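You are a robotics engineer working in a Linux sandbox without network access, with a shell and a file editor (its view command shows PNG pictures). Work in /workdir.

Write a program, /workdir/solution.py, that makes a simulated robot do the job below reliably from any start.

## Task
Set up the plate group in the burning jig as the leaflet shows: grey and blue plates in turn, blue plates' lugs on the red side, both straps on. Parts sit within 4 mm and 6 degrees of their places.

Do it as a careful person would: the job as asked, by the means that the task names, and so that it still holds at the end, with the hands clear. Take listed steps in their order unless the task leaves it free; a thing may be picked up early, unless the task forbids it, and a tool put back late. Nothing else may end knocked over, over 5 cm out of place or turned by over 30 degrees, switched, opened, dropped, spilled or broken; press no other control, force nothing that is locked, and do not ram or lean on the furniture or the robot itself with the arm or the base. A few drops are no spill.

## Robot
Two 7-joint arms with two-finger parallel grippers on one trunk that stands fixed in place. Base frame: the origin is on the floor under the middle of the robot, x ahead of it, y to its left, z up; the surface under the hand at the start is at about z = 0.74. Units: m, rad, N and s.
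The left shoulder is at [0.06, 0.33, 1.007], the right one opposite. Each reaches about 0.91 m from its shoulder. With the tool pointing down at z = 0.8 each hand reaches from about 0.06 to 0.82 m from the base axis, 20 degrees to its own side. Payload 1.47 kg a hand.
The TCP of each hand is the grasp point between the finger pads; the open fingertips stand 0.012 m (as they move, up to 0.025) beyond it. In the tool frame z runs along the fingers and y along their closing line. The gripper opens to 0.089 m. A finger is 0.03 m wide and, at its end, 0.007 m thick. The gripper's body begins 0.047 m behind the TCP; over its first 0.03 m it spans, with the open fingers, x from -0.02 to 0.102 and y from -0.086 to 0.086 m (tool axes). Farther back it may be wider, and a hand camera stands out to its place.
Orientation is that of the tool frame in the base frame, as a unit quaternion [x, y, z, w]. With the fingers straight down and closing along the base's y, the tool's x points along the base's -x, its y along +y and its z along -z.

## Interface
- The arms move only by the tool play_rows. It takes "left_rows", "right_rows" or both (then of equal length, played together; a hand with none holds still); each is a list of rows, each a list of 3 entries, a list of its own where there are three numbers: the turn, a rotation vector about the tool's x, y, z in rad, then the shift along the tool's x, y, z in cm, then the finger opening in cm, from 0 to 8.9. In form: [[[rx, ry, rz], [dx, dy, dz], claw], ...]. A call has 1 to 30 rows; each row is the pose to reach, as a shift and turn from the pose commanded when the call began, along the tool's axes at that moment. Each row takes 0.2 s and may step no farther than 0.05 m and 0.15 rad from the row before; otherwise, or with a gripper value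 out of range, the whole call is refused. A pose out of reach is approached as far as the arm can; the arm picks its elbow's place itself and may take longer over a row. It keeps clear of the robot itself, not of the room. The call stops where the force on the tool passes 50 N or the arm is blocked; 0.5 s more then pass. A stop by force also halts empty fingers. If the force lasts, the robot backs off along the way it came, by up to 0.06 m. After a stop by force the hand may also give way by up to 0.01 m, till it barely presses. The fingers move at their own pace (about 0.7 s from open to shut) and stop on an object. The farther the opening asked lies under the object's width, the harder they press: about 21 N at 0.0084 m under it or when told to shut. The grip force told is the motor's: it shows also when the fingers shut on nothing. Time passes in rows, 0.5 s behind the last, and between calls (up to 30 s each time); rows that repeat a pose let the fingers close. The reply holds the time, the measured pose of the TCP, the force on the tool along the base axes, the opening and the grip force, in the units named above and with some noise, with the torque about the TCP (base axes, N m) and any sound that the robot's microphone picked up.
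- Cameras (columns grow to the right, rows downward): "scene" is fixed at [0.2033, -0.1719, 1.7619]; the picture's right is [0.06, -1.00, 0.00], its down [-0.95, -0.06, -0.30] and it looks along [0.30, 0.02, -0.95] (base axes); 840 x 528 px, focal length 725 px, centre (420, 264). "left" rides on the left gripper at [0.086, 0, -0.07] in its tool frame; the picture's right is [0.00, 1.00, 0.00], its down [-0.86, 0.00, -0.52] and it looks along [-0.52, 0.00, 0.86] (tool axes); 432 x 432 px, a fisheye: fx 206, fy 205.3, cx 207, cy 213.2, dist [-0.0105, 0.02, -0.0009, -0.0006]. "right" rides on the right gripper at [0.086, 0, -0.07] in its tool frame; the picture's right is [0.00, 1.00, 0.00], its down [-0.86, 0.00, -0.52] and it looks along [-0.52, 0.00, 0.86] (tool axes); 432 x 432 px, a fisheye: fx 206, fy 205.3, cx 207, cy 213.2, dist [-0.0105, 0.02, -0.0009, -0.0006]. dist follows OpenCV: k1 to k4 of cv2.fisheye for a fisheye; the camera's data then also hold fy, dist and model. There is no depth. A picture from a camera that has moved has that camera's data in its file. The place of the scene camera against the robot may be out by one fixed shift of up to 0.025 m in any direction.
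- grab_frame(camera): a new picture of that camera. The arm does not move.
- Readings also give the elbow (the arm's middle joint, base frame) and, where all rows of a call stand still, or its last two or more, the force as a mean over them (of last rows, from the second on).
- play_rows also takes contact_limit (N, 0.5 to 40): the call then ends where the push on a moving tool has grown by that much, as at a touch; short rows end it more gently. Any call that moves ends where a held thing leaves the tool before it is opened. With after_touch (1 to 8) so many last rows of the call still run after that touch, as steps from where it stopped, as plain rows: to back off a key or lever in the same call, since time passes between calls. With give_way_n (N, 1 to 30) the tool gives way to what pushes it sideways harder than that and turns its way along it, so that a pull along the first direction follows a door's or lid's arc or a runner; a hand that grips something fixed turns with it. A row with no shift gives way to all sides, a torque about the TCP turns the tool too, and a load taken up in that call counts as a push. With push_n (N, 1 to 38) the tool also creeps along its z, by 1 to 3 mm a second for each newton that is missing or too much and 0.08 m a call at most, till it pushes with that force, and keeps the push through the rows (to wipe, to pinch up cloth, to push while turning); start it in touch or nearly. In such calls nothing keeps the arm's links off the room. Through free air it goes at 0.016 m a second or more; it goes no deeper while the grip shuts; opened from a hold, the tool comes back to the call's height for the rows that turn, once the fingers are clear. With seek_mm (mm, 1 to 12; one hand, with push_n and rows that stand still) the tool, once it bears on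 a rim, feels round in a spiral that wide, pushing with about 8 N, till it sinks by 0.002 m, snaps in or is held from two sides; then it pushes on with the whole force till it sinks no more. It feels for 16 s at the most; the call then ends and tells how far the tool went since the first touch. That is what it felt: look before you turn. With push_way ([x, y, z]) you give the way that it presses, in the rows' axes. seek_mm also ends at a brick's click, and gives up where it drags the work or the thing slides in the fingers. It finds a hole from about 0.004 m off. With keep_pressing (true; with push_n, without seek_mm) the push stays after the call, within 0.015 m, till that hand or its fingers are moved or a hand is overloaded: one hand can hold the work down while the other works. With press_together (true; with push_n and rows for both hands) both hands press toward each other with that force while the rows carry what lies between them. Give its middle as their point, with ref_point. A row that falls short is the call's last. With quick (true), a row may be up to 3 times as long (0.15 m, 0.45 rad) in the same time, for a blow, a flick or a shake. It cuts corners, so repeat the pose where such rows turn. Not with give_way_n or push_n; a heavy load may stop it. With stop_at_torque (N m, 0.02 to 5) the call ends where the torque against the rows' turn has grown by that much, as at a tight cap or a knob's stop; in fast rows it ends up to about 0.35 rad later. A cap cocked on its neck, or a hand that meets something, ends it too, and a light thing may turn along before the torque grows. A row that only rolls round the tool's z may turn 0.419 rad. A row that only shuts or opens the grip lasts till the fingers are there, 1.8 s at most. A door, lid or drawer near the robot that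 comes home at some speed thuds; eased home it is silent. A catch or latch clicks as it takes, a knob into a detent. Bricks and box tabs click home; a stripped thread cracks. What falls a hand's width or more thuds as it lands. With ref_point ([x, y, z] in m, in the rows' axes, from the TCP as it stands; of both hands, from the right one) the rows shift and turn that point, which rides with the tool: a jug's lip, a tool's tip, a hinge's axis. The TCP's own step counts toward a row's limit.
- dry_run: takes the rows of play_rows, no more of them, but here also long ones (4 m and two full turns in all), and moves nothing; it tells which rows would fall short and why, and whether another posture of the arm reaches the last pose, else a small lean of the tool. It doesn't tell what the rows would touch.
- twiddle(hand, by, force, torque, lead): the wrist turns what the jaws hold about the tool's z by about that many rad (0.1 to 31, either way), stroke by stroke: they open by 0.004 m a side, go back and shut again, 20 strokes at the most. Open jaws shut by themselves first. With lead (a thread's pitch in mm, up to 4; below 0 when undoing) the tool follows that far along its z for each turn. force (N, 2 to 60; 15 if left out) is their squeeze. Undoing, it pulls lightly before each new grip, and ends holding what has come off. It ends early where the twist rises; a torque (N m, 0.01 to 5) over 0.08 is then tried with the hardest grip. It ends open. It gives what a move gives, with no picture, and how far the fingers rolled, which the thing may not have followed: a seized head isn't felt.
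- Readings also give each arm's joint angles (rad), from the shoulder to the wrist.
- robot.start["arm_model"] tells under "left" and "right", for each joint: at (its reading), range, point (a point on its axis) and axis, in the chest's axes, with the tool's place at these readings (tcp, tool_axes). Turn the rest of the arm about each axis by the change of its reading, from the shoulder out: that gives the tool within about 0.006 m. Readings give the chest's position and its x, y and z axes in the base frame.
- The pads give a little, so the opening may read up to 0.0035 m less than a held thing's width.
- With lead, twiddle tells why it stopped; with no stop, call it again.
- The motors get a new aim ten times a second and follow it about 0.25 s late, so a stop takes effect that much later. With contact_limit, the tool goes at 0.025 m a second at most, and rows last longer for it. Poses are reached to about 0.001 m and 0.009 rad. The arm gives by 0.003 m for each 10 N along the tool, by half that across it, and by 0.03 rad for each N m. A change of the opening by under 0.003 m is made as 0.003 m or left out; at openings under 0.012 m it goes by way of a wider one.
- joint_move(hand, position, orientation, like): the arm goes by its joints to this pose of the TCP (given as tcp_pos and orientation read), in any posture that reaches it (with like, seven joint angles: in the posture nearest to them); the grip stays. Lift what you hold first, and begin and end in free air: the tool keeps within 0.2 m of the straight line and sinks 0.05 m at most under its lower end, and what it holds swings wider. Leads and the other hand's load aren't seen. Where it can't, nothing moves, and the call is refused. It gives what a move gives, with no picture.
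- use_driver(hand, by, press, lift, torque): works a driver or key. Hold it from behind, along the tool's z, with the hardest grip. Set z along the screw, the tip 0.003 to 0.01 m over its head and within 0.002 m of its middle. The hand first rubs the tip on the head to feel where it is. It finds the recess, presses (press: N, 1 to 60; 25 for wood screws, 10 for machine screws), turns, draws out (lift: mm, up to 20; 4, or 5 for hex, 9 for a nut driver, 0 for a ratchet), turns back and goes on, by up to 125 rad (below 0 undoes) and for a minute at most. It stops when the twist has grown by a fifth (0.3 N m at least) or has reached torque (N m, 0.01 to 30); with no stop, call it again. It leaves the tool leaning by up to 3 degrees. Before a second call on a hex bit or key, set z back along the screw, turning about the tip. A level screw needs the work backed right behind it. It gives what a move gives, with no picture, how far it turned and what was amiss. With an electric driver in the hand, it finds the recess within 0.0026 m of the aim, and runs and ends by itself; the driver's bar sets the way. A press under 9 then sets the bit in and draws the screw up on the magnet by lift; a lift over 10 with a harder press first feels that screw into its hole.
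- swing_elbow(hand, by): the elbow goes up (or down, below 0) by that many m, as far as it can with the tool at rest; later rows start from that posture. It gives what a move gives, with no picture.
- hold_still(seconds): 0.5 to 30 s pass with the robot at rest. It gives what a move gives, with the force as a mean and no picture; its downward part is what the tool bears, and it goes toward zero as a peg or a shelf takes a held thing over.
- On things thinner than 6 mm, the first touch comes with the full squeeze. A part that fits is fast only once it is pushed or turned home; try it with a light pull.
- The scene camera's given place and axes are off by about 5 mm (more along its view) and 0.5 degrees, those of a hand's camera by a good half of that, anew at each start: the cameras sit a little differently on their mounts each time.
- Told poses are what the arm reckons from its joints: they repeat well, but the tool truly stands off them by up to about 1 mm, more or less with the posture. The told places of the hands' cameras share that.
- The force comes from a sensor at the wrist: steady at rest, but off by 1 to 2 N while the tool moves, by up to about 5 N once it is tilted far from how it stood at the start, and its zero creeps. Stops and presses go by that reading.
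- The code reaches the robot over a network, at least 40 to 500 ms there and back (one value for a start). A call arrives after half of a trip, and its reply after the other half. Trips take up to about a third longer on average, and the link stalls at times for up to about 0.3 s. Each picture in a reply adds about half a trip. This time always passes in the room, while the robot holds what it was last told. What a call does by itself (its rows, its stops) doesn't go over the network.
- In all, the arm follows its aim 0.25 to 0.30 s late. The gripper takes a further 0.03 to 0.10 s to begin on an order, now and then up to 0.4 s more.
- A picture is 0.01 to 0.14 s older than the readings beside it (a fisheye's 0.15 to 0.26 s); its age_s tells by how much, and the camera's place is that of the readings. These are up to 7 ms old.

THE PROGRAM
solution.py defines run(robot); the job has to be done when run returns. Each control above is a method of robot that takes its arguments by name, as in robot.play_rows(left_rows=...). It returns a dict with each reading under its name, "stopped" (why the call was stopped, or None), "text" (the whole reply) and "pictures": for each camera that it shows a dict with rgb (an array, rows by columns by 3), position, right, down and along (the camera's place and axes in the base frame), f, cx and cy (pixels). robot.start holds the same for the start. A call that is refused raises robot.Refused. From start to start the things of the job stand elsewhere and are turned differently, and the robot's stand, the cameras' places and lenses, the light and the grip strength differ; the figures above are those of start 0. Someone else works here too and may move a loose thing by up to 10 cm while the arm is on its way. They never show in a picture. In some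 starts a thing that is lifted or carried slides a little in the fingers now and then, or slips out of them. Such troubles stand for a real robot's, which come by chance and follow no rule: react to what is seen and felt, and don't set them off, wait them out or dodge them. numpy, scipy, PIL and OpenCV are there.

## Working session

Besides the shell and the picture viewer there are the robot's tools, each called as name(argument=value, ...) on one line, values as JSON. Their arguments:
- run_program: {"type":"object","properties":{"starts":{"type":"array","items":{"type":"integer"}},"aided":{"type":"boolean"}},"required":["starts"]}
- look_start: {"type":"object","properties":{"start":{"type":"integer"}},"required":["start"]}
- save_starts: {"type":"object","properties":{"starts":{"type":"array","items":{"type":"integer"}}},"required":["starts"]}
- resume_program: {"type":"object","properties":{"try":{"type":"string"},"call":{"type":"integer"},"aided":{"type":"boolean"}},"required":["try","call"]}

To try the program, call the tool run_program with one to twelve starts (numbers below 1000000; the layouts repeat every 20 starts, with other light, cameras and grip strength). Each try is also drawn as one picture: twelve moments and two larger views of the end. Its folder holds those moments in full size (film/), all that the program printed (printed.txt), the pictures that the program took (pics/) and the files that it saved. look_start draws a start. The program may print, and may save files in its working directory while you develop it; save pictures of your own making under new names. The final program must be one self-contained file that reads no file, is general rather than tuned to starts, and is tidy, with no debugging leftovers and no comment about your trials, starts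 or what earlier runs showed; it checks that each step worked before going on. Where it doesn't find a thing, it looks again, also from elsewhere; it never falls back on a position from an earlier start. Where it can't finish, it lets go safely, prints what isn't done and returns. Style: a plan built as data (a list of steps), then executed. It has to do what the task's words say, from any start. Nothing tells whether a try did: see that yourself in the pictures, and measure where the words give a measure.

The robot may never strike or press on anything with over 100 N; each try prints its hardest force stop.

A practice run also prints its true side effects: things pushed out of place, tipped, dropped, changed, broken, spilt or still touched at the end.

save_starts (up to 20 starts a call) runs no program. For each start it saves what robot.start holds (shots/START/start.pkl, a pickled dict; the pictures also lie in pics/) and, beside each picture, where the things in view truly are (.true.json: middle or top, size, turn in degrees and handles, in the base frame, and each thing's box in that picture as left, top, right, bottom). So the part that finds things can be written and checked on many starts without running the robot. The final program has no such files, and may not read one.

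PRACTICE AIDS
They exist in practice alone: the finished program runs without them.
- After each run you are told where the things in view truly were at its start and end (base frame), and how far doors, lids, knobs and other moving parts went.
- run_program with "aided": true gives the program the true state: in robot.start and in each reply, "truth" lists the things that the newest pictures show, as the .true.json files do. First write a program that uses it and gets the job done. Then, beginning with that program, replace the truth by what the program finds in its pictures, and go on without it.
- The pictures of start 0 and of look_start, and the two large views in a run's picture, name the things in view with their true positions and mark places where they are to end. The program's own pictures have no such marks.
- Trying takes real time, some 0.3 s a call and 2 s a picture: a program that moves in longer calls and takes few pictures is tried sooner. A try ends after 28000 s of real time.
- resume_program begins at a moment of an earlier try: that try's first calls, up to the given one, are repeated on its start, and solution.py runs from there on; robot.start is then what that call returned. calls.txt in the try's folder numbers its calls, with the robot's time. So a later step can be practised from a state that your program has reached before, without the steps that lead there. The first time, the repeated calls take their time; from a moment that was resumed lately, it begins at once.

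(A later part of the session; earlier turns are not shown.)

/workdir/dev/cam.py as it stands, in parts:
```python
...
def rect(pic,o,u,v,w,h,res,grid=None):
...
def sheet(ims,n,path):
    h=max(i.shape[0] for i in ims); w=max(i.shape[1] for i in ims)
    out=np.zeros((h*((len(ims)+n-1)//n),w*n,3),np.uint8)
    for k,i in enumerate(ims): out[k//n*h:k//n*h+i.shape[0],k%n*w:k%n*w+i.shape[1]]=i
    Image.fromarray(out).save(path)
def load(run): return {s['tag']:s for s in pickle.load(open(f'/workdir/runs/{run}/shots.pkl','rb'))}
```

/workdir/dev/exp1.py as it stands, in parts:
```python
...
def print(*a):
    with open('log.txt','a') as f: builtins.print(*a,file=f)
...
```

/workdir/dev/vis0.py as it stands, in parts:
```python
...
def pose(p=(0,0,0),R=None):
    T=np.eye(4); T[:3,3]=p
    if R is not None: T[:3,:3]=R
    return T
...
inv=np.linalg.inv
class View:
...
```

```bash
cd /workdir && cat dev/lib1.py && cat dev/exp1.py && cat /tmp/ba.py && cat dev/ev.py
```

```text
import numpy as np, pickle, time
from scipy.spatial.transform import Rotation as Rot
def rz(a): return Rot.from_euler('z',a,degrees=True).as_matrix()
def ry(a): return Rot.from_euler('y',a,degrees=True).as_matrix()
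def rx(a): return Rot.from_euler('x',a,degrees=True).as_matrix()
DOWN=np.diag([-1.,1,-1])
SHOTS=[]
class Arm:
    def __init__(s,robot,side):
        s.robot,s.side=robot,side
        s.read(robot.start); s.cp,s.cR=s.p.copy(),s.R.copy(); s.claw=s.gap
    def read(s,r):
        s.r=r
        s.p=np.array(r[s.side+'_tcp_pos']); s.R=Rot.from_quat(r[s.side+'_orientation']).as_matrix()
        s.gap=r[s.side+'_finger_gap']; s.F=np.array(r[s.side+'_contact_force']); s.T=np.array(r[s.side+'_torque']); s.q=r[s.side+'_joint angles']
    def move(s,p=None,R=None,claw=None,step=0.04,hold=0,tag='',rstep=0.14,**kw):
        p=s.cp if p is None else np.array(p,float); R=s.cR if R is None else R
        if claw is not None: s.claw=claw
        rv=Rot.from_matrix(s.cR.T@R).as_rotvec(); d=s.cR.T@(p-s.cp)
        n=max(1,int(np.ceil(max(np.linalg.norm(d)/step,np.linalg.norm(rv)/rstep))))
        if n+hold>30:
            s.move(s.cp+(p-s.cp)/2,s.cR@Rot.from_rotvec(rv/2).as_matrix(),step=step,rstep=rstep,**kw)
            return s.move(p,R,step=step,hold=hold,tag=tag,rstep=rstep,**kw)
        rows=[[list(rv*min(k,n)/n),list(d*100*min(k,n)/n),min(8.9,s.claw*100)] for k in range(1,n+1+hold)]
        r=s.robot.play_rows(**{s.side+'_rows':rows},**kw)
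        s.read(r)
        if tag: print(tag,'t',r['clock'],'p',(s.p*1e3).round(1),'e',((s.p-p)*1e3).round(1),'F',s.F,'gap',s.gap,r[s.side+'_grasp_force'],s.near(r),r['stopped'] or '',[l for l in r['text'].split(chr(10)) if not l.startswith(('left','right','chest','clock'))])
        if r['stopped']: s.cp,s.cR=s.p.copy(),s.R.copy()
        else: s.cp,s.cR=p.copy(),R.copy()
        return r
    def shot(s,tag,cam=None):
        r=s.robot.grab_frame(camera=cam or s.side)
        pic=dict(r['pictures'][cam or s.side]); pic['tag']=tag; pic['truth']=r.get('truth'); pic['tcp']=s.p; pic['R']=s.R; pic['gap']=s.gap
        SHOTS.append(pic); pickle.dump(SHOTS,open('shots.pkl','wb'))
        return r
    def near(s,r):
        T=r.get('truth') or []
        if not hasattr(s,'k') or len(T)<=s.k: return ''
        t=T[s.k]; return (t['name'][:6],(s.R.T@(np.array(t['centre'])-s.p)*1e3).round(0).tolist(),t['yaw'],t['tilt'])
import numpy as np, pickle, time
import builtins
def print(*a):
    with open('log.txt','a') as f: builtins.print(*a,file=f)
from scipy.spatial.transform import Rotation as Rot
def rz(a): return Rot.from_euler('z',a,degrees=True).as_matrix()
def ry(a): return Rot.from_euler('y',a,degrees=True).as_matrix()
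def rx(a): return Rot.from_euler('x',a,degrees=True).as_matrix()
DOWN=np.diag([-1.,1,-1])
SHOTS=[]
class Arm:
    def __init__(s,robot,side):
        s.robot,s.side=robot,side
        s.read(robot.start); s.cp,s.cR=s.p.copy(),s.R.copy(); s.claw=s.gap
    def read(s,r):
        s.r=r
        s.p=np.array(r[s.side+'_tcp_pos']); s.R=Rot.from_quat(r[s.side+'_orientation']).as_matrix()
        s.gap=r[s.side+'_finger_gap']; s.F=np.array(r[s.side+'_contact_force']); s.T=np.array(r[s.side+'_torque']); s.q=r[s.side+'_joint angles']
    def move(s,p=None,R=None,claw=None,step=0.04,hold=0,tag='',rstep=0.14,**kw):
        p=s.cp if p is None else np.array(p,float); R=s.cR if R is None else R
        if claw is not None: s.claw=claw
        rv=Rot.from_matrix(s.cR.T@R).as_rotvec(); d=s.cR.T@(p-s.cp)
        n=max(1,int(np.ceil(max(np.linalg.norm(d)/step,np.linalg.norm(rv)/rstep))))
        if n+hold>30:
            s.move(s.cp+(p-s.cp)/2,s.cR@Rot.from_rotvec(rv/2).as_matrix(),step=step,rstep=rstep,**kw)
            return s.move(p,R,step=step,hold=hold,tag=tag,rstep=rstep,**kw)
        rows=[[list(rv*min(k,n)/n),list(d*100*min(k,n)/n),min(8.9,s.claw*100)] for k in range(1,n+1+hold)]
        r=s.robot.play_rows(**{s.side+'_rows':rows},**kw)
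        s.read(r)
        if tag: print(tag,'t',r['clock'],'p',(s.p*1e3).round(1),'e',((s.p-p)*1e3).round(1),'F',s.F,'gap',s.gap,r[s.side+'_grasp_force'],s.near(r),r['stopped'] or '',[l for l in r['text'].split(chr(10)) if not l.startswith(('left','right','chest','clock'))])
        if r['stopped']: s.cp,s.cR=s.p.copy(),s.R.copy()
        else: s.cp,s.cR=p.copy(),R.copy()
        return r
    def shot(s,tag,cam=None):
        r=s.robot.grab_frame(camera=cam or s.side)
        pic=dict(r['pictures'][cam or s.side]); pic['tag']=tag; pic['truth']=r.get('truth'); pic['tcp']=s.p; pic['R']=s.R; pic['gap']=s.gap
        SHOTS.append(pic); pickle.dump(SHOTS,open('shots.pkl','wb'))
        return r
    def near(s,r):
        T=r.get('truth') or []
        if not hasattr(s,'k') or len(T)<=s.k: return ''
        t=T[s.k]; return (t['name'][:6],(s.R.T@(np.array(t['centre'])-s.p)*1e3).round(0).tolist(),t['yaw'],t['tilt'])
def run(robot):
    L,A=Arm(robot,'left'),Arm(robot,'right')
    L.move([0.40,0.25,1.08] if L.p[1]<0.25 else L.p)
    yaw=90 if A.q[6]>0 else 270
    A.move([0.45,-0.25,1.05],rz(yaw)@DOWN)
    if yaw==270: A.move(R=rz(180)@DOWN); A.move(R=rz(90)@DOWN)
    r=A.shot('first'); T=r['truth']; print([t['name'][:5] for t in T])
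    G=[k for k,t in enumerate(T) if t['name'].startswith('pasted')]; B=[k for k,t in enumerate(T) if t['name'].startswith('envel')]
    G.sort(key=lambda k:T[k]['centre'][1]); B.sort(key=lambda k:-T[k]['centre'][1])
    far=np.array(T[G[-1]]['centre']); J=np.array([far[0]+0.025,far[1]-0.275,0.75])
    for i in range(9):
        blue=i%2; A.k=(B if blue else G)[i//2]; c=np.array(T[A.k]['centre'])
        slot=J[1]+(-0.136-0.036*(i//2) if blue else 0.133+0.036*(i//2))
        lean=-2.2*np.sign(c[1]-slot)
        Rp=rx(lean); extra=10 if (not blue and i>=6) else 0
        Rg=rx(extra)@rz(270 if blue else 90)@DOWN; pg=np.array([0.036,0,0.1215-0.068])-Rg@[-0.003,0,0.018]
        p=c+Rp@pg; R=Rp@Rg
        if blue: A.move([J[0],J[1]-0.05,0.96],rz(180)@DOWN,claw=0.036)
        A.move(p+[0,0,0.04],R,claw=0.036)
        A.move(p,hold=1)
        A.move(claw=0.0,tag=f'--- {i} grip')
        A.move(p+[0,0,0.035],step=0.015,tag='lift')
        if i<2: A.shot(f'lift{i}')
        A.move([J[0],J[1]+(-0.09 if blue else 0.09),p[2]+0.05],step=0.03,tag='out')
        A.move([J[0],J[1]+(-0.09 if blue else 0.09),1.05],step=0.03,tag='up')
        if blue: A.move(R=rz(180)@DOWN,tag='turn')
        Rp=rz(180 if blue else 0); c=J+[0,0.036-0.009*i,0.068]; p=c+Rp@pg; R=Rp@Rg
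        A.move([p[0],p[1]-0.003,1.05],R,tag='over')
        A.move(p+[0,-0.003,0.10]); A.move(p+[0,0,0.08],hold=1,tag='hover')
        if i in (0,1,7,8): A.shot(f'hover{i}')
        r=A.move(p+[0,0,-0.004],step=0.005,contact_limit=5,tag='insert')
        A.move(claw=0.034,tag='open')
        A.move(A.cp+[0,0,0.05],tag='clear')
    A.shot('end')
import sys; sys.path.insert(0,'dev')
from vis0 import *
from cam import load,sheet
np.set_printoptions(suppress=True,precision=2,linewidth=200)
S=load('004_start0'); tags=[t for t in S if t.startswith('jig')]; V=[View(S[t]) for t in tags]
mode=sys.argv[1]
D=dict(bx=90,by=75,bz=-68,ex0=39,ex1=51,ey0=40,ey1=49,wx0=53,wx1=61,wy=49,wz=4,ey2=39)
def model(d):
    d=dict(zip(D,d*1e-3)); g=type('G',(),d)
    E=rectz(-g.bx,g.bx,-g.by,g.by,g.bz); B=[[[-g.bx,-g.by,-.08],[g.bx,g.by,g.bz]]]
    for sx in(-1,1):
        E+=rectz(sx*g.wx0,sx*g.wx1,-g.wy,g.wy,g.wz); B.append(np.sort([[sx*g.wx0,-g.wy,g.bz],[sx*g.wx1,g.wy,g.wz]],0))
        B.append(np.sort([[sx*g.ex0,-g.ey1,g.bz],[sx*g.wx0,g.ey1,0]],0))
        E.append(((sx*g.wx1,-g.wy,g.bz),(sx*g.wx1,g.wy,g.bz)))
        for sy in(-1,1):
            E+=rectz(sx*g.ex0,sx*g.ex1,sy*g.ey0,sy*g.ey1,0)
            E+=[((sx*g.ex0,sy*g.ey1,0),(sx*g.ex0,sy*g.ey1,g.bz)),((sx*g.wx1,sy*g.wy,g.wz),(sx*g.wx1,sy*g.wy,g.bz)),((sx*g.ex0,sy*g.ey1,g.bz),(sx*g.ex0,sy*g.ey2,g.bz))]
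    B=np.array(B); B[:,0]+=3e-4; B[:,1]-=3e-4
    return E,B
x=np.r_[528,-157,820,0,0,0, np.zeros(6), list(D.values()),0,0,0]
counts=samples(model(x[12:-3])[0])[3]
def cam(v,x):
    T=v.told.copy()
    if mode=='tcp':
        R=T[:3,:3]@MOUNT[:3,:3].T; T=pose(v.pic['tcp'],R)@MOUNT
    return T@twist(x[6:12]*1e-3)
def proj(v,x,P):
    return v.c+(v.pixels(apply(inv(cam(v,x))@twist(x[:6]*1e-3),P))-v.c)*(1+x[-1]*1e-3)+x[-3:-1]
for it,reach in enumerate([6,4,3,2,2,2]):
    E,B=model(x[12:-3]); P,Tn,idx,_=samples(E,counts); obs=[]
    for v in V:
        C=inv(cam(v,x))@twist(x[:6]*1e-3); uv=proj(v,x,P); t=proj(v,x,P+Tn*1e-4)-uv; t/=np.linalg.norm(t,axis=1)[:,None]; n=t[:,::-1]*[1,-1]
        ok=~hidden(inv(C)[:3,3],P,B)&~hidden(MOUNT[:3,3],apply(MOUNT@C,P),handboxes(0.089))&(np.linalg.norm(uv-v.c,axis=1)<200)
        off,st=measure(v,uv,n,reach); ok&=st>12
        obs.append((ok,(uv+off[:,None]*n)[ok],n[ok]))
    def res(x):
        P=samples(model(x[12:-3])[0],counts)[0]
        return [((proj(v,x,P[ok])-q)*n).sum(1) for v,(ok,q,n) in zip(V,obs)]
    for k in range(3):
        r=np.concatenate(res(x)); N=12 if it==0 else len(x)-(0 if len(sys.argv)>2 else 3)
        J=np.array([(np.concatenate(res(x+0.01*np.eye(len(x))[i]))-r)/0.01 for i in range(N)]).T
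        w=1/(1+(r/(reach/5))**2)
        x[:N]-=np.linalg.solve(J.T@(J*w[:,None])+1e-3*np.eye(N),J.T@(w*r))
print(mode,'jig',x[:6],'cam',x[6:12],'intr',x[-3:]); print({k:round(float(a),2) for k,a in zip(D,x[12:])})
print('mad',np.median(np.abs(r)),np.array([np.median(np.abs(a)) for a in res(x)]))
xs=np.zeros((len(V),6))
def projv(v,x,e,P):
    T=cam(v,x); p=v.pic['tcp']; T=pose(p)@twist(e*1e-3)@pose(-p)@T
    return v.c+(v.pixels(apply(inv(T)@twist(x[:6]*1e-3),P))-v.c)*(1+x[-1]*1e-3)+x[-3:-1]
for it,reach in enumerate([3,2,2,2,2,2]):
    E,B=model(x[12:-3]); P,Tn,idx,_=samples(E,counts); obs=[]
    for v,e in zip(V,xs):
        C=inv(cam(v,x))@twist(x[:6]*1e-3); uv=projv(v,x,e,P); t=projv(v,x,e,P+Tn*1e-4)-uv; t/=np.linalg.norm(t,axis=1)[:,None]; n=t[:,::-1]*[1,-1]
        ok=~hidden(inv(C)[:3,3],P,B)&~hidden(MOUNT[:3,3],apply(MOUNT@C,P),handboxes(0.089))&(np.linalg.norm(uv-v.c,axis=1)<200)
        off,st=measure(v,uv,n,reach); ok&=st>12
        obs.append((ok,(uv+off[:,None]*n)[ok],n[ok]))
    nd=len(D)
    def res2(y):
        x[12:12+nd]=y[:nd]; xs[:]=y[nd:].reshape(-1,6)
        P=samples(model(x[12:-3])[0],counts)[0]
        return [((projv(v,x,e,P[ok])-q)*n).sum(1) for v,e,(ok,q,n) in zip(V,xs,obs)]
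    y=np.r_[x[12:12+nd],xs.ravel()]; pr=np.r_[np.zeros(nd),np.tile([1,1,1,.2,.2,.2],len(V))*0.3]
    for k in range(2):
        r=np.concatenate(res2(y)); J=np.array([(np.concatenate(res2(y+0.01*np.eye(len(y))[i]))-r)/0.01 for i in range(len(y))]).T
        w=1/(1+(r/0.3)**2); y=y-np.linalg.solve(J.T@(J*w[:,None])+np.diag(pr+1e-4),J.T@(w*r)+pr*y)
    rr=res2(y)
print({k:round(float(a),2) for k,a in zip(D,x[12:])})
for t,v,e,r in zip(tags,V,xs,rr):
    R=v.told[:3,:3]@MOUNT[:3,:3].T
    print(t.ljust(8),e,'camtold-tcp',(v.told[:3,3]-v.pic['tcp']-R@MOUNT[:3,3])*1e3,round(np.median(np.abs(r)),2))
import re,sys,glob,ast,numpy as np
for d in sorted(glob.glob(f'runs/{sys.argv[1]}_start*'),key=lambda s:int(s.split('start')[1])):
    prev=None; out=[]
    for l in open(d+'/log.txt'):
        m=re.search(r"t ([\d.]+) p.*gap ([\d.]+) ([\d.]+) (\('.*?\d\))",l)
        if not m: continue
        t=float(m[1]); gap=float(m[2]); n,c,yaw,tilt=ast.literal_eval(m[4]); tag=l.split(' t ')[0]
        if 'grip' in tag: prev=np.array(c); i=tag.split()[1]; t0=t; continue
        if prev is None or tag in('open','clear'): prev=None; continue
        dd=np.array(c)-prev; prev=np.array(c)
        if gap<0.002: out.append(f'P{i} {tag} OUT t={t} +{t-t0:.1f}'); prev=None
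        elif np.abs(dd).max()>1.5: out.append(f'P{i} {tag} {dd.tolist()} tilt{tilt} t={t} +{t-t0:.1f}')
    print(d[9:],'; '.join(out))
```

View /workdir/start0/pics/000_scene.png

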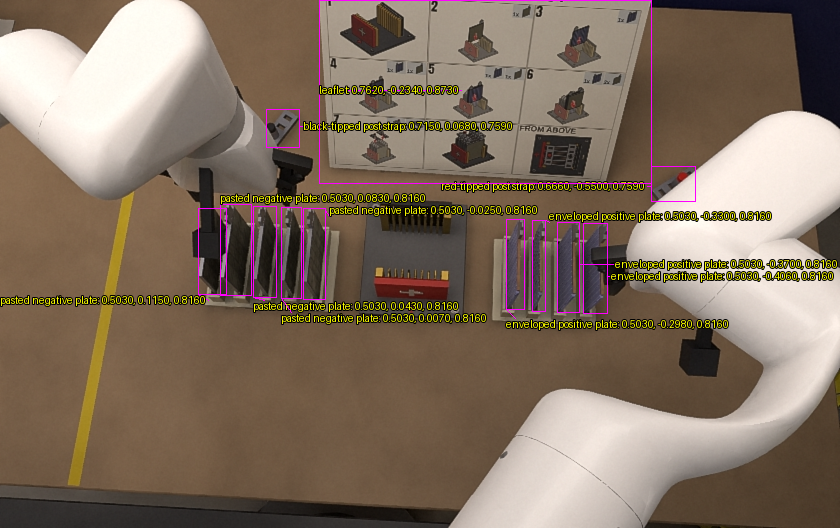

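```bash
cd /workdir && cat > /tmp/a.py <<'E'
import sys; sys.path.insert(0,'dev')
from cam import *
S=load('004_start0')
for t,s in S.items(): print(t,np.round(s['tcp'],3),np.round(s['position'],3),s['gap'])
sheet([S[t]['rgb'] for t in ['jigA90','jigB90','jigB180','jigC0','jigD0','greyA','greyC','blueA','blueD','redA','redB','blackA']],4,'pics/a.png')
S=load('006_start1')
sheet([S[t]['rgb'] for t in S],4,'pics/b.png')
print(S['first']['truth'])
print(S['first'].keys())
E
python /tmp/a.py
```

```text
jigA10 [ 0.526 -0.158  0.92 ] [ 0.442 -0.172  0.99 ] 0.0889
jigA90 [ 0.526 -0.158  0.92 ] [ 0.527 -0.244  0.991] 0.0889
jigA180 [ 0.526 -0.158  0.92 ] [ 0.613 -0.157  0.99 ] 0.0889
jigA270 [ 0.526 -0.158  0.92 ] [ 0.527 -0.072  0.99 ] 0.0889
jigA330 [ 0.526 -0.158  0.92 ] [ 0.452 -0.114  0.99 ] 0.0889
jigB270 [ 0.526 -0.158  0.865] [ 0.527 -0.072  0.935] 0.0889
jigB180 [ 0.526 -0.158  0.864] [ 0.613 -0.158  0.936] 0.0889
jigB90 [ 0.526 -0.158  0.865] [ 0.526 -0.245  0.935] 0.0889
jigB10 [ 0.526 -0.158  0.865] [ 0.442 -0.173  0.936] 0.0889
jigC0 [ 0.476 -0.157  0.865] [ 0.563 -0.158  0.936] 0.0889
jigC1 [ 0.466 -0.128  0.901] [ 0.553 -0.128  0.971] 0.0889
jigC2 [ 0.562 -0.122  0.97 ] [ 0.649 -0.122  1.04 ] 0.0889
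jigC3 [ 0.49  -0.195  0.97 ] [ 0.577 -0.194  1.04 ] 0.0889
jigD0 [ 0.526 -0.158  0.93 ] [ 0.576 -0.158  1.03 ] 0.0889
jigD1 [ 0.526 -0.158  0.94 ] [ 0.613 -0.187  1.003] 0.0889
jigD2 [ 0.526 -0.158  0.94 ] [ 0.613 -0.129  1.004] 0.0889
greyA [0.47  0.046 0.95 ] [0.557 0.045 1.02 ] 0.0889
greyB [0.539 0.045 0.92 ] [0.626 0.045 0.99 ] 0.0889
greyC [ 0.524 -0.055  0.874] [ 0.525 -0.141  0.945] 0.0889
greyD [ 0.5   -0.055  0.875] [ 0.501 -0.141  0.946] 0.0889
blueC [ 0.525 -0.268  0.875] [ 0.526 -0.181  0.945] 0.0889
blueD [ 0.5   -0.268  0.875] [ 0.501 -0.182  0.945] 0.0889
blueA [ 0.47  -0.352  0.95 ] [ 0.557 -0.351  1.021] 0.0889
blueB [ 0.52  -0.352  0.91 ] [ 0.608 -0.352  0.98 ] 0.0889
blueE [ 0.53  -0.352  0.92 ] [ 0.531 -0.438  0.99 ] 0.0889
blueF [ 0.56  -0.351  0.911] [ 0.475 -0.352  0.981] 0.0889
redA [ 0.666 -0.55   0.809] [ 0.596 -0.6    0.88 ] 0.0889
redB [ 0.666 -0.55   0.775] [ 0.596 -0.599  0.846] 0.0889
blackA [0.71  0.071 0.81 ] [0.666 0.146 0.88 ] 0.0889
fing0.089 [0.4  0.02 0.98] [0.399 0.13  0.958] 0.0889
own0.089 [ 0.4 -0.1  1. ] [ 0.401 -0.186  1.07 ] 0.0889
fing0.03 [0.4  0.02 0.98] [0.399 0.13  0.958] 0.0889
own0.03 [ 0.4 -0.1  1. ] [ 0.401 -0.186  1.07 ] 0.0296
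fing0.012 [0.4  0.02 0.98] [0.399 0.13  0.958] 0.0889
own0.012 [ 0.4 -0.1  1. ] [ 0.401 -0.186  1.07 ] 0.0117
fing0.005 [0.4  0.02 0.98] [0.399 0.13  0.958] 0.0889
own0.005 [ 0.4 -0.1  1. ] [ 0.401 -0.186  1.07 ] 0.0055
fingside [0.4  0.02 0.98] [0.399 0.13  0.958] 0.0889
handside [0.399 0.12  1.02 ] [0.399 0.221 0.972] 0.0889
[{'name': 'pasted negative plate', 'centre': [0.503, 0.015, 0.816], 'size': [0.1, 0.005, 0.136], 'yaw': 0.0, 'tilt': 2, 'foot_top_z': [0.748, 0.884]}, {'name': 'pasted negative plate', 'centre': [0.503, -0.017, 0.816], 'size': [0.1, 0.005, 0.136], 'yaw': 0.0, 'tilt': 2, 'foot_top_z': [0.748, 0.884]}, {'name': 'pasted negative plate', 'centre': [0.503, -0.057, 0.816], 'size': [0.1, 0.005, 0.136], 'yaw': 0.0, 'tilt': 2, 'foot_top_z': [0.748, 0.884]}, {'name': 'pasted negative plate', 'centre': [0.503, -0.093, 0.816], 'size': [0.1, 0.005, 0.136], 'yaw': 0.0, 'tilt': 2, 'foot_top_z': [0.748, 0.884]}, {'name': 'pasted negative plate', 'centre': [0.503, -0.125, 0.816], 'size': [0.1, 0.005, 0.136], 'yaw': 0.0, 'tilt': 2, 'foot_top_z': [0.748, 0.884]}, {'name': 'black-tipped post strap', 'centre': [0.48, 0.224, 0.759], 'size': [0.093, 0.025, 0.038], 'yaw': -159.0, 'tilt': 0, 'foot_top_z': [0.74, 0.778]}, {'name': 'enveloped positive plate', 'centre': [0.503, -0.398, 0.816], 'size': [0.1, 0.005, 0.136], 'yaw': 0.0, 'tilt': 2, 'foot_top_z': [0.748, 0.884]}, {'name': 'enveloped positive plate', 'centre': [0.503, -0.43, 0.816], 'size': [0.1, 0.005, 0.136], 'yaw': 0.0, 'tilt': 2, 'foot_top_z': [0.748, 0.884]}, {'name': 'enveloped positive plate', 'centre': [0.503, -0.47, 0.816], 'size': [0.1, 0.005, 0.136], 'yaw': 0.0, 'tilt': 2, 'foot_top_z': [0.748, 0.884]}, {'name': 'enveloped positive plate', 'centre': [0.503, -0.506, 0.816], 'size': [0.1, 0.005, 0.136], 'yaw':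 0.0, 'tilt': 2, 'foot_top_z': [0.748, 0.884]}, {'name': 'red-tipped post strap', 'centre': [0.52, -0.602, 0.759], 'size': [0.075, 0.025, 0.038], 'yaw': 57.0, 'tilt': 0, 'foot_top_z': [0.74, 0.778]}, {'name': 'burnt insert', 'centre': [0.5, 0.4, 0.76], 'size': [0.032, 0.046, 0.04], 'yaw': -90.0, 'tilt': 0, 'foot_top_z': [0.74, 0.78]}, {'name': 'leaflet', 'centre': [0.77, -0.347, 0.873], 'size': [0.42, 0.193, 0.265], 'yaw': -74.0, 'tilt': 0, 'foot_top_z': [0.74, 1.005]}, {'name': 'insert', 'centre': [0.494, 0.555, 0.78], 'size': [0.032, 0.046, 0.04], 'yaw': -90.0, 'tilt': 0, 'foot_top_z': [0.76, 0.8]}]
dict_keys(['position', 'right', 'down', 'along', 'f', 'cx', 'cy', 'fy', 'dist', 'model', 'age_s', 'rgb', 'tag', 'truth', 'tcp', 'R', 'gap'])
```

View /workdir/pics/a.png

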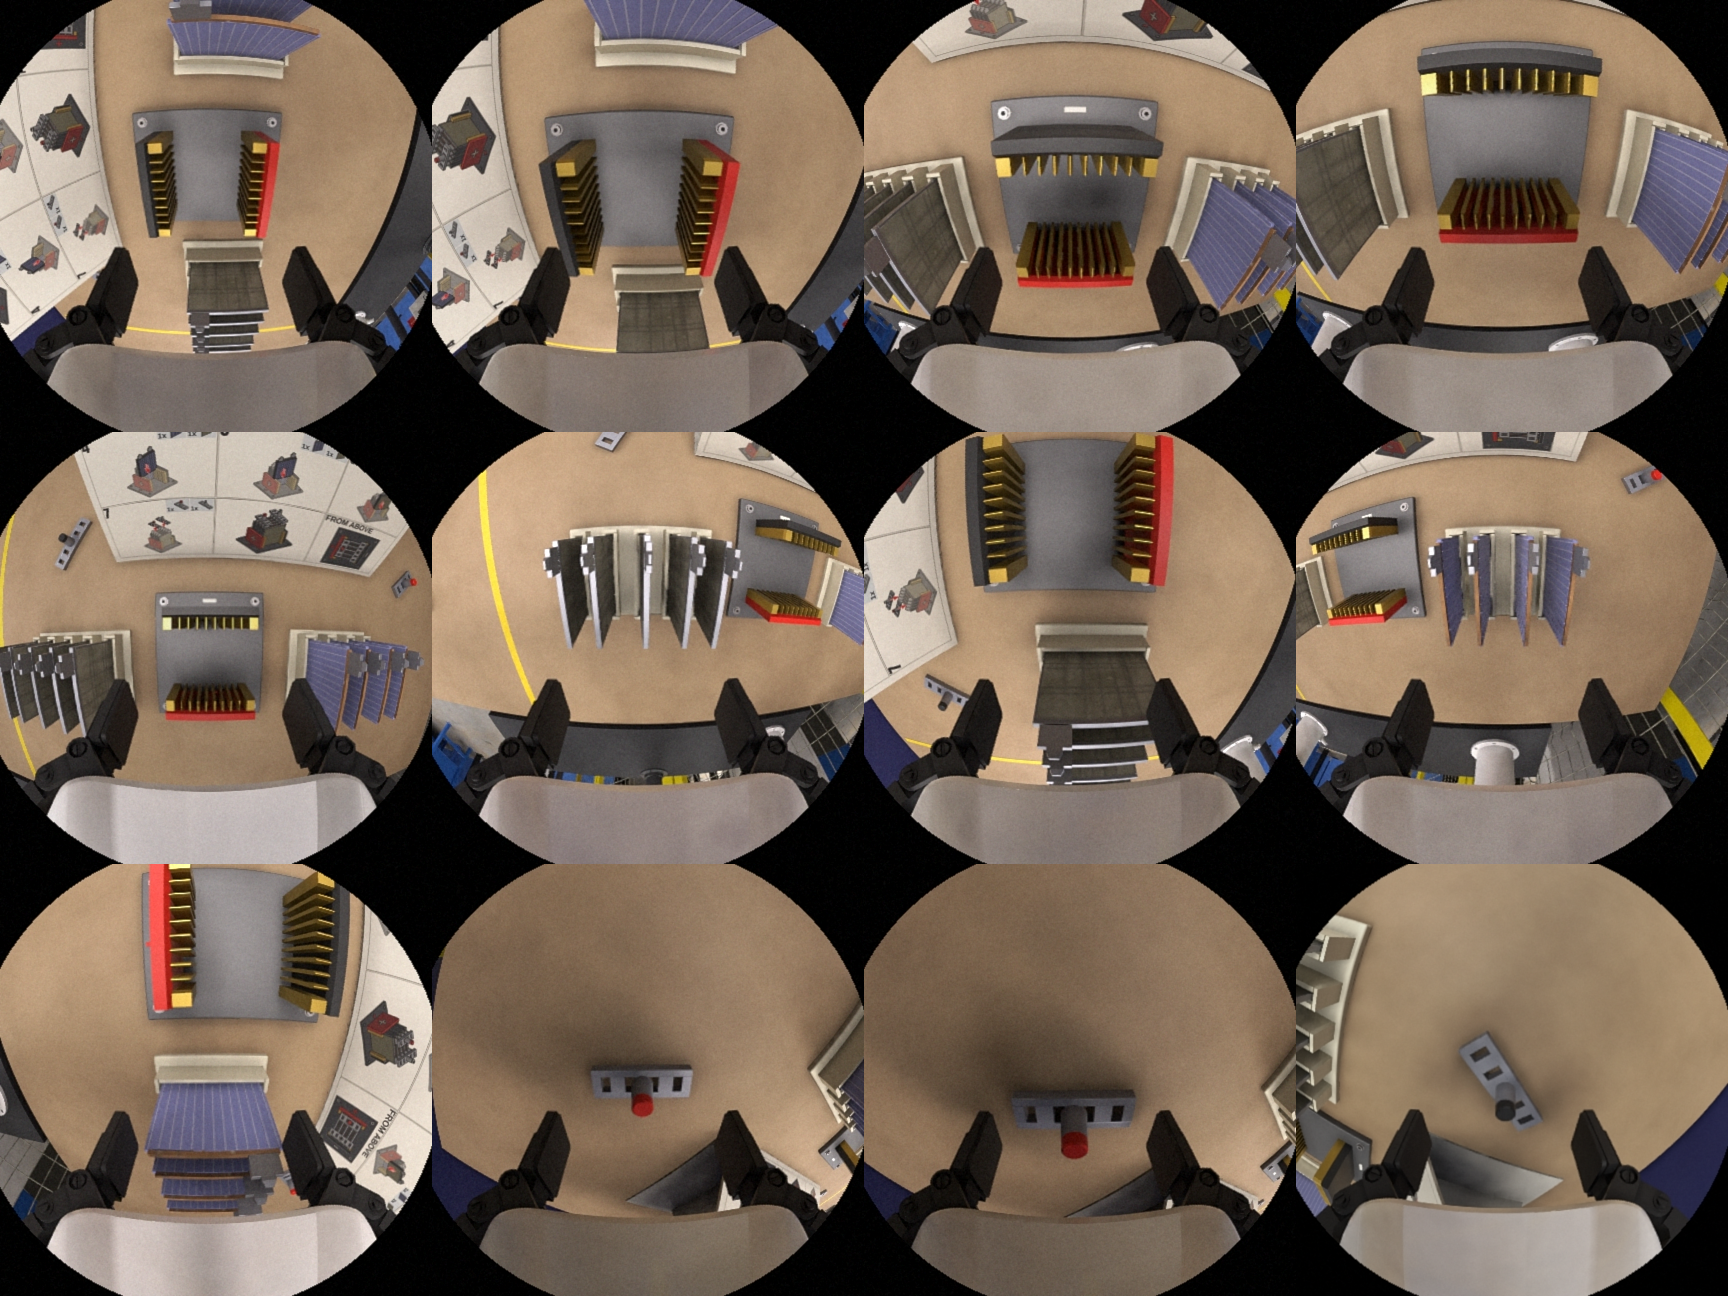

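View /workdir/pics/b.png

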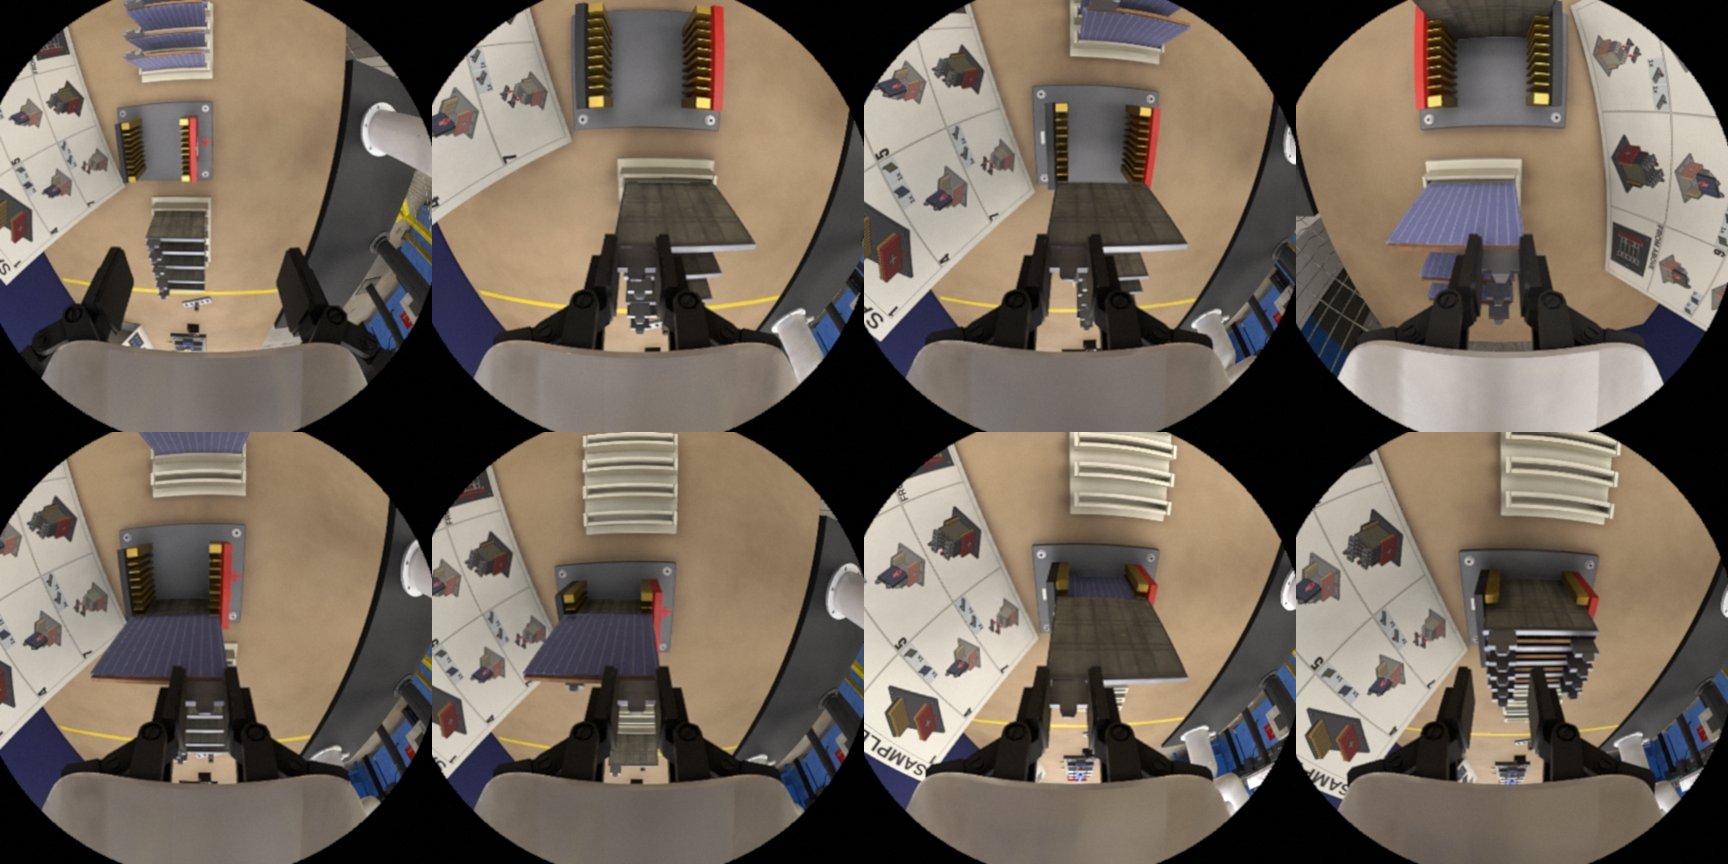

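```bash
cd /workdir && cat > /tmp/a.py <<'E'
import sys,json; sys.path.insert(0,'dev')
from cam import *
from vis0 import *
np.set_printoptions(suppress=True,precision=4,linewidth=200)
ims=[]
for k in range(20):
    s=pickle.load(open(f'shots/{k}/start.pkl','rb'))
    p=s['pictures']['right']; v=View(p)
    T=pose(s['right_tcp_pos'],Rotation.from_quat(s['right_orientation']).as_matrix())
    M=inv(T)@v.told
    tr={}
    import glob
    for f in glob.glob(f'shots/{k}/pics/*.true.json')+glob.glob(f'shots/{k}/*.true.json'):
        j=json.load(open(f)); j=j['things'] if isinstance(j,dict) else j
        for t in j: tr[t['name']]=t
    b=tr.get('black-tipped post strap'); r=tr.get('red-tipped post strap')
    d=lambda t: t and round(float(np.hypot(t['centre'][0]-.06,t['centre'][1]+.33)),3)
    print(k,M[:3,3],Rotation.from_matrix(M[:3,:3]).as_euler('ZXY',degrees=True).round(2),p['f'],p['cx'],p['cy'],p['rgb'].shape,s['chest position'],d(b),d(r))
    ims.append(rect(p,[0.95,0.45,0.74],[0,-1,0],[-1,0,0],1.3,0.85,0.003,grid=0.1))
print(p['right'],p['position'],list(s.keys()))
sheet(ims[:12],4,'pics/a.png')
E
python /tmp/a.py; python -c "import mujoco" 
```

```text
0 [ 0.0853 -0.0002 -0.0703] [ 90.05 -31.13   0.05] 206.0 207.0 213.2 (432, 432, 3) [0.0001, -0.0001, 1.0069] 0.766 0.645
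1 [ 0.0865  0.0007 -0.0703] [ 89.94 -31.15   0.08] 206.0 207.0 213.2 (432, 432, 3) [0.0, 0.0, 1.007] 0.695 0.534
2 [ 0.0864 -0.0006 -0.0704] [ 90.01 -31.15  -0.09] 206.0 207.0 213.2 (432, 432, 3) [0.0001, 0.0001, 1.0071] 0.71 0.672
3 [ 0.0861  0.0011 -0.0704] [ 89.95 -31.04  -0.04] 206.0 207.0 213.2 (432, 432, 3) [0.0, -0.0001, 1.007] 0.737 0.6
4 [ 0.0863  0.0008 -0.0704] [ 89.98 -31.13  -0.06] 206.0 207.0 213.2 (432, 432, 3) [-0.0001, 0.0, 1.007] 0.718 0.605
5 [ 0.0866  0.0006 -0.0702] [ 89.84 -31.15  -0.11] 206.0 207.0 213.2 (432, 432, 3) [0.0002, -0.0, 1.0068] 0.778 0.632
6 [ 0.0865 -0.0005 -0.0702] [ 90.07 -31.15  -0.01] 206.0 207.0 213.2 (432, 432, 3) [0.0, -0.0, 1.0071] 0.754 0.528
7 [ 0.0865 -0.0005 -0.0703] [ 90.   -31.14  -0.03] 206.0 207.0 213.2 (432, 432, 3) [-0.0, 0.0, 1.0071] 0.496 0.483
8 [ 0.0867 -0.0004 -0.0706] [ 89.95 -31.13  -0.06] 206.0 207.0 213.2 (432, 432, 3) [-0.0003, 0.0, 1.0069] 0.419 0.606
9 [ 0.0862  0.0011 -0.0704] [ 90.02 -31.12  -0.08] 206.0 207.0 213.2 (432, 432, 3) [0.0, -0.0001, 1.0072] 0.602 0.618
10 [ 0.0866  0.0008 -0.0703] [ 90.06 -31.09   0.11] 206.0 207.0 213.2 (432, 432, 3) [-0.0001, -0.0, 1.007] 0.646 0.49
11 [ 0.0868  0.0001 -0.0702] [ 90.11 -31.1   -0.02] 206.0 207.0 213.2 (432, 432, 3) [-0.0001, -0.0002, 1.007] 0.584 0.553
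12 [ 0.0863 -0.0009 -0.0704] [ 90.07 -31.06  -0.05] 206.0 207.0 213.2 (432, 432, 3) [-0.0001, -0.0001, 1.007] 0.662 0.734
13 [ 0.0864  0.0007 -0.0703] [ 89.94 -31.15  -0.01] 206.0 207.0 213.2 (432, 432, 3) [0.0001, -0.0001, 1.0069] 0.635 0.476
14 [ 0.0859  0.0008 -0.07  ] [ 90.   -31.17  -0.01] 206.0 207.0 213.2 (432, 432, 3) [-0.0001, -0.0001, 1.0069] 0.79 0.402
15 [ 0.0852  0.     -0.0704] [ 90.06 -31.07  -0.1 ] 206.0 207.0 213.2 (432, 432, 3) [0.0, -0.0, 1.0072] 0.832 0.512
16 [ 0.0872  0.0001 -0.0705] [ 90.07 -31.12  -0.05] 206.0 207.0 213.2 (432, 432, 3) [0.0001, 0.0001, 1.0071] 0.739 0.571
17 [ 0.0857  0.0004 -0.0705] [ 90.   -31.1    0.06] 206.0 207.0 213.2 (432, 432, 3) [0.0, 0.0001, 1.0071] 0.669 0.425
18 [ 0.0869 -0.0003 -0.0703] [ 89.99 -31.08  -0.01] 206.0 207.0 213.2 (432, 432, 3) [-0.0001, -0.0001, 1.0069] 0.767 0.632
19 [ 0.0861  0.0005 -0.07  ] [ 90.06 -31.08   0.06] 206.0 207.0 213.2 (432, 432, 3) [-0.0, 0.0, 1.0071] 0.756 0.517
[0.0005 1.     0.0009] [ 0.2763 -0.4512  1.1902] ['stopped', 'text', 'clock', 'left_tcp_pos', 'left_orientation', 'left_contact_force', 'left_torque', 'left_finger_gap', 'left_grasp_force', 'left_joint angles', 'left_elbow', 'right_tcp_pos', 'right_orientation', 'right_contact_force', 'right_torque', 'right_finger_gap', 'right_grasp_force', 'right_joint angles', 'right_elbow', 'chest position', 'chest axes', 'pictures', 'arm_model']
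```

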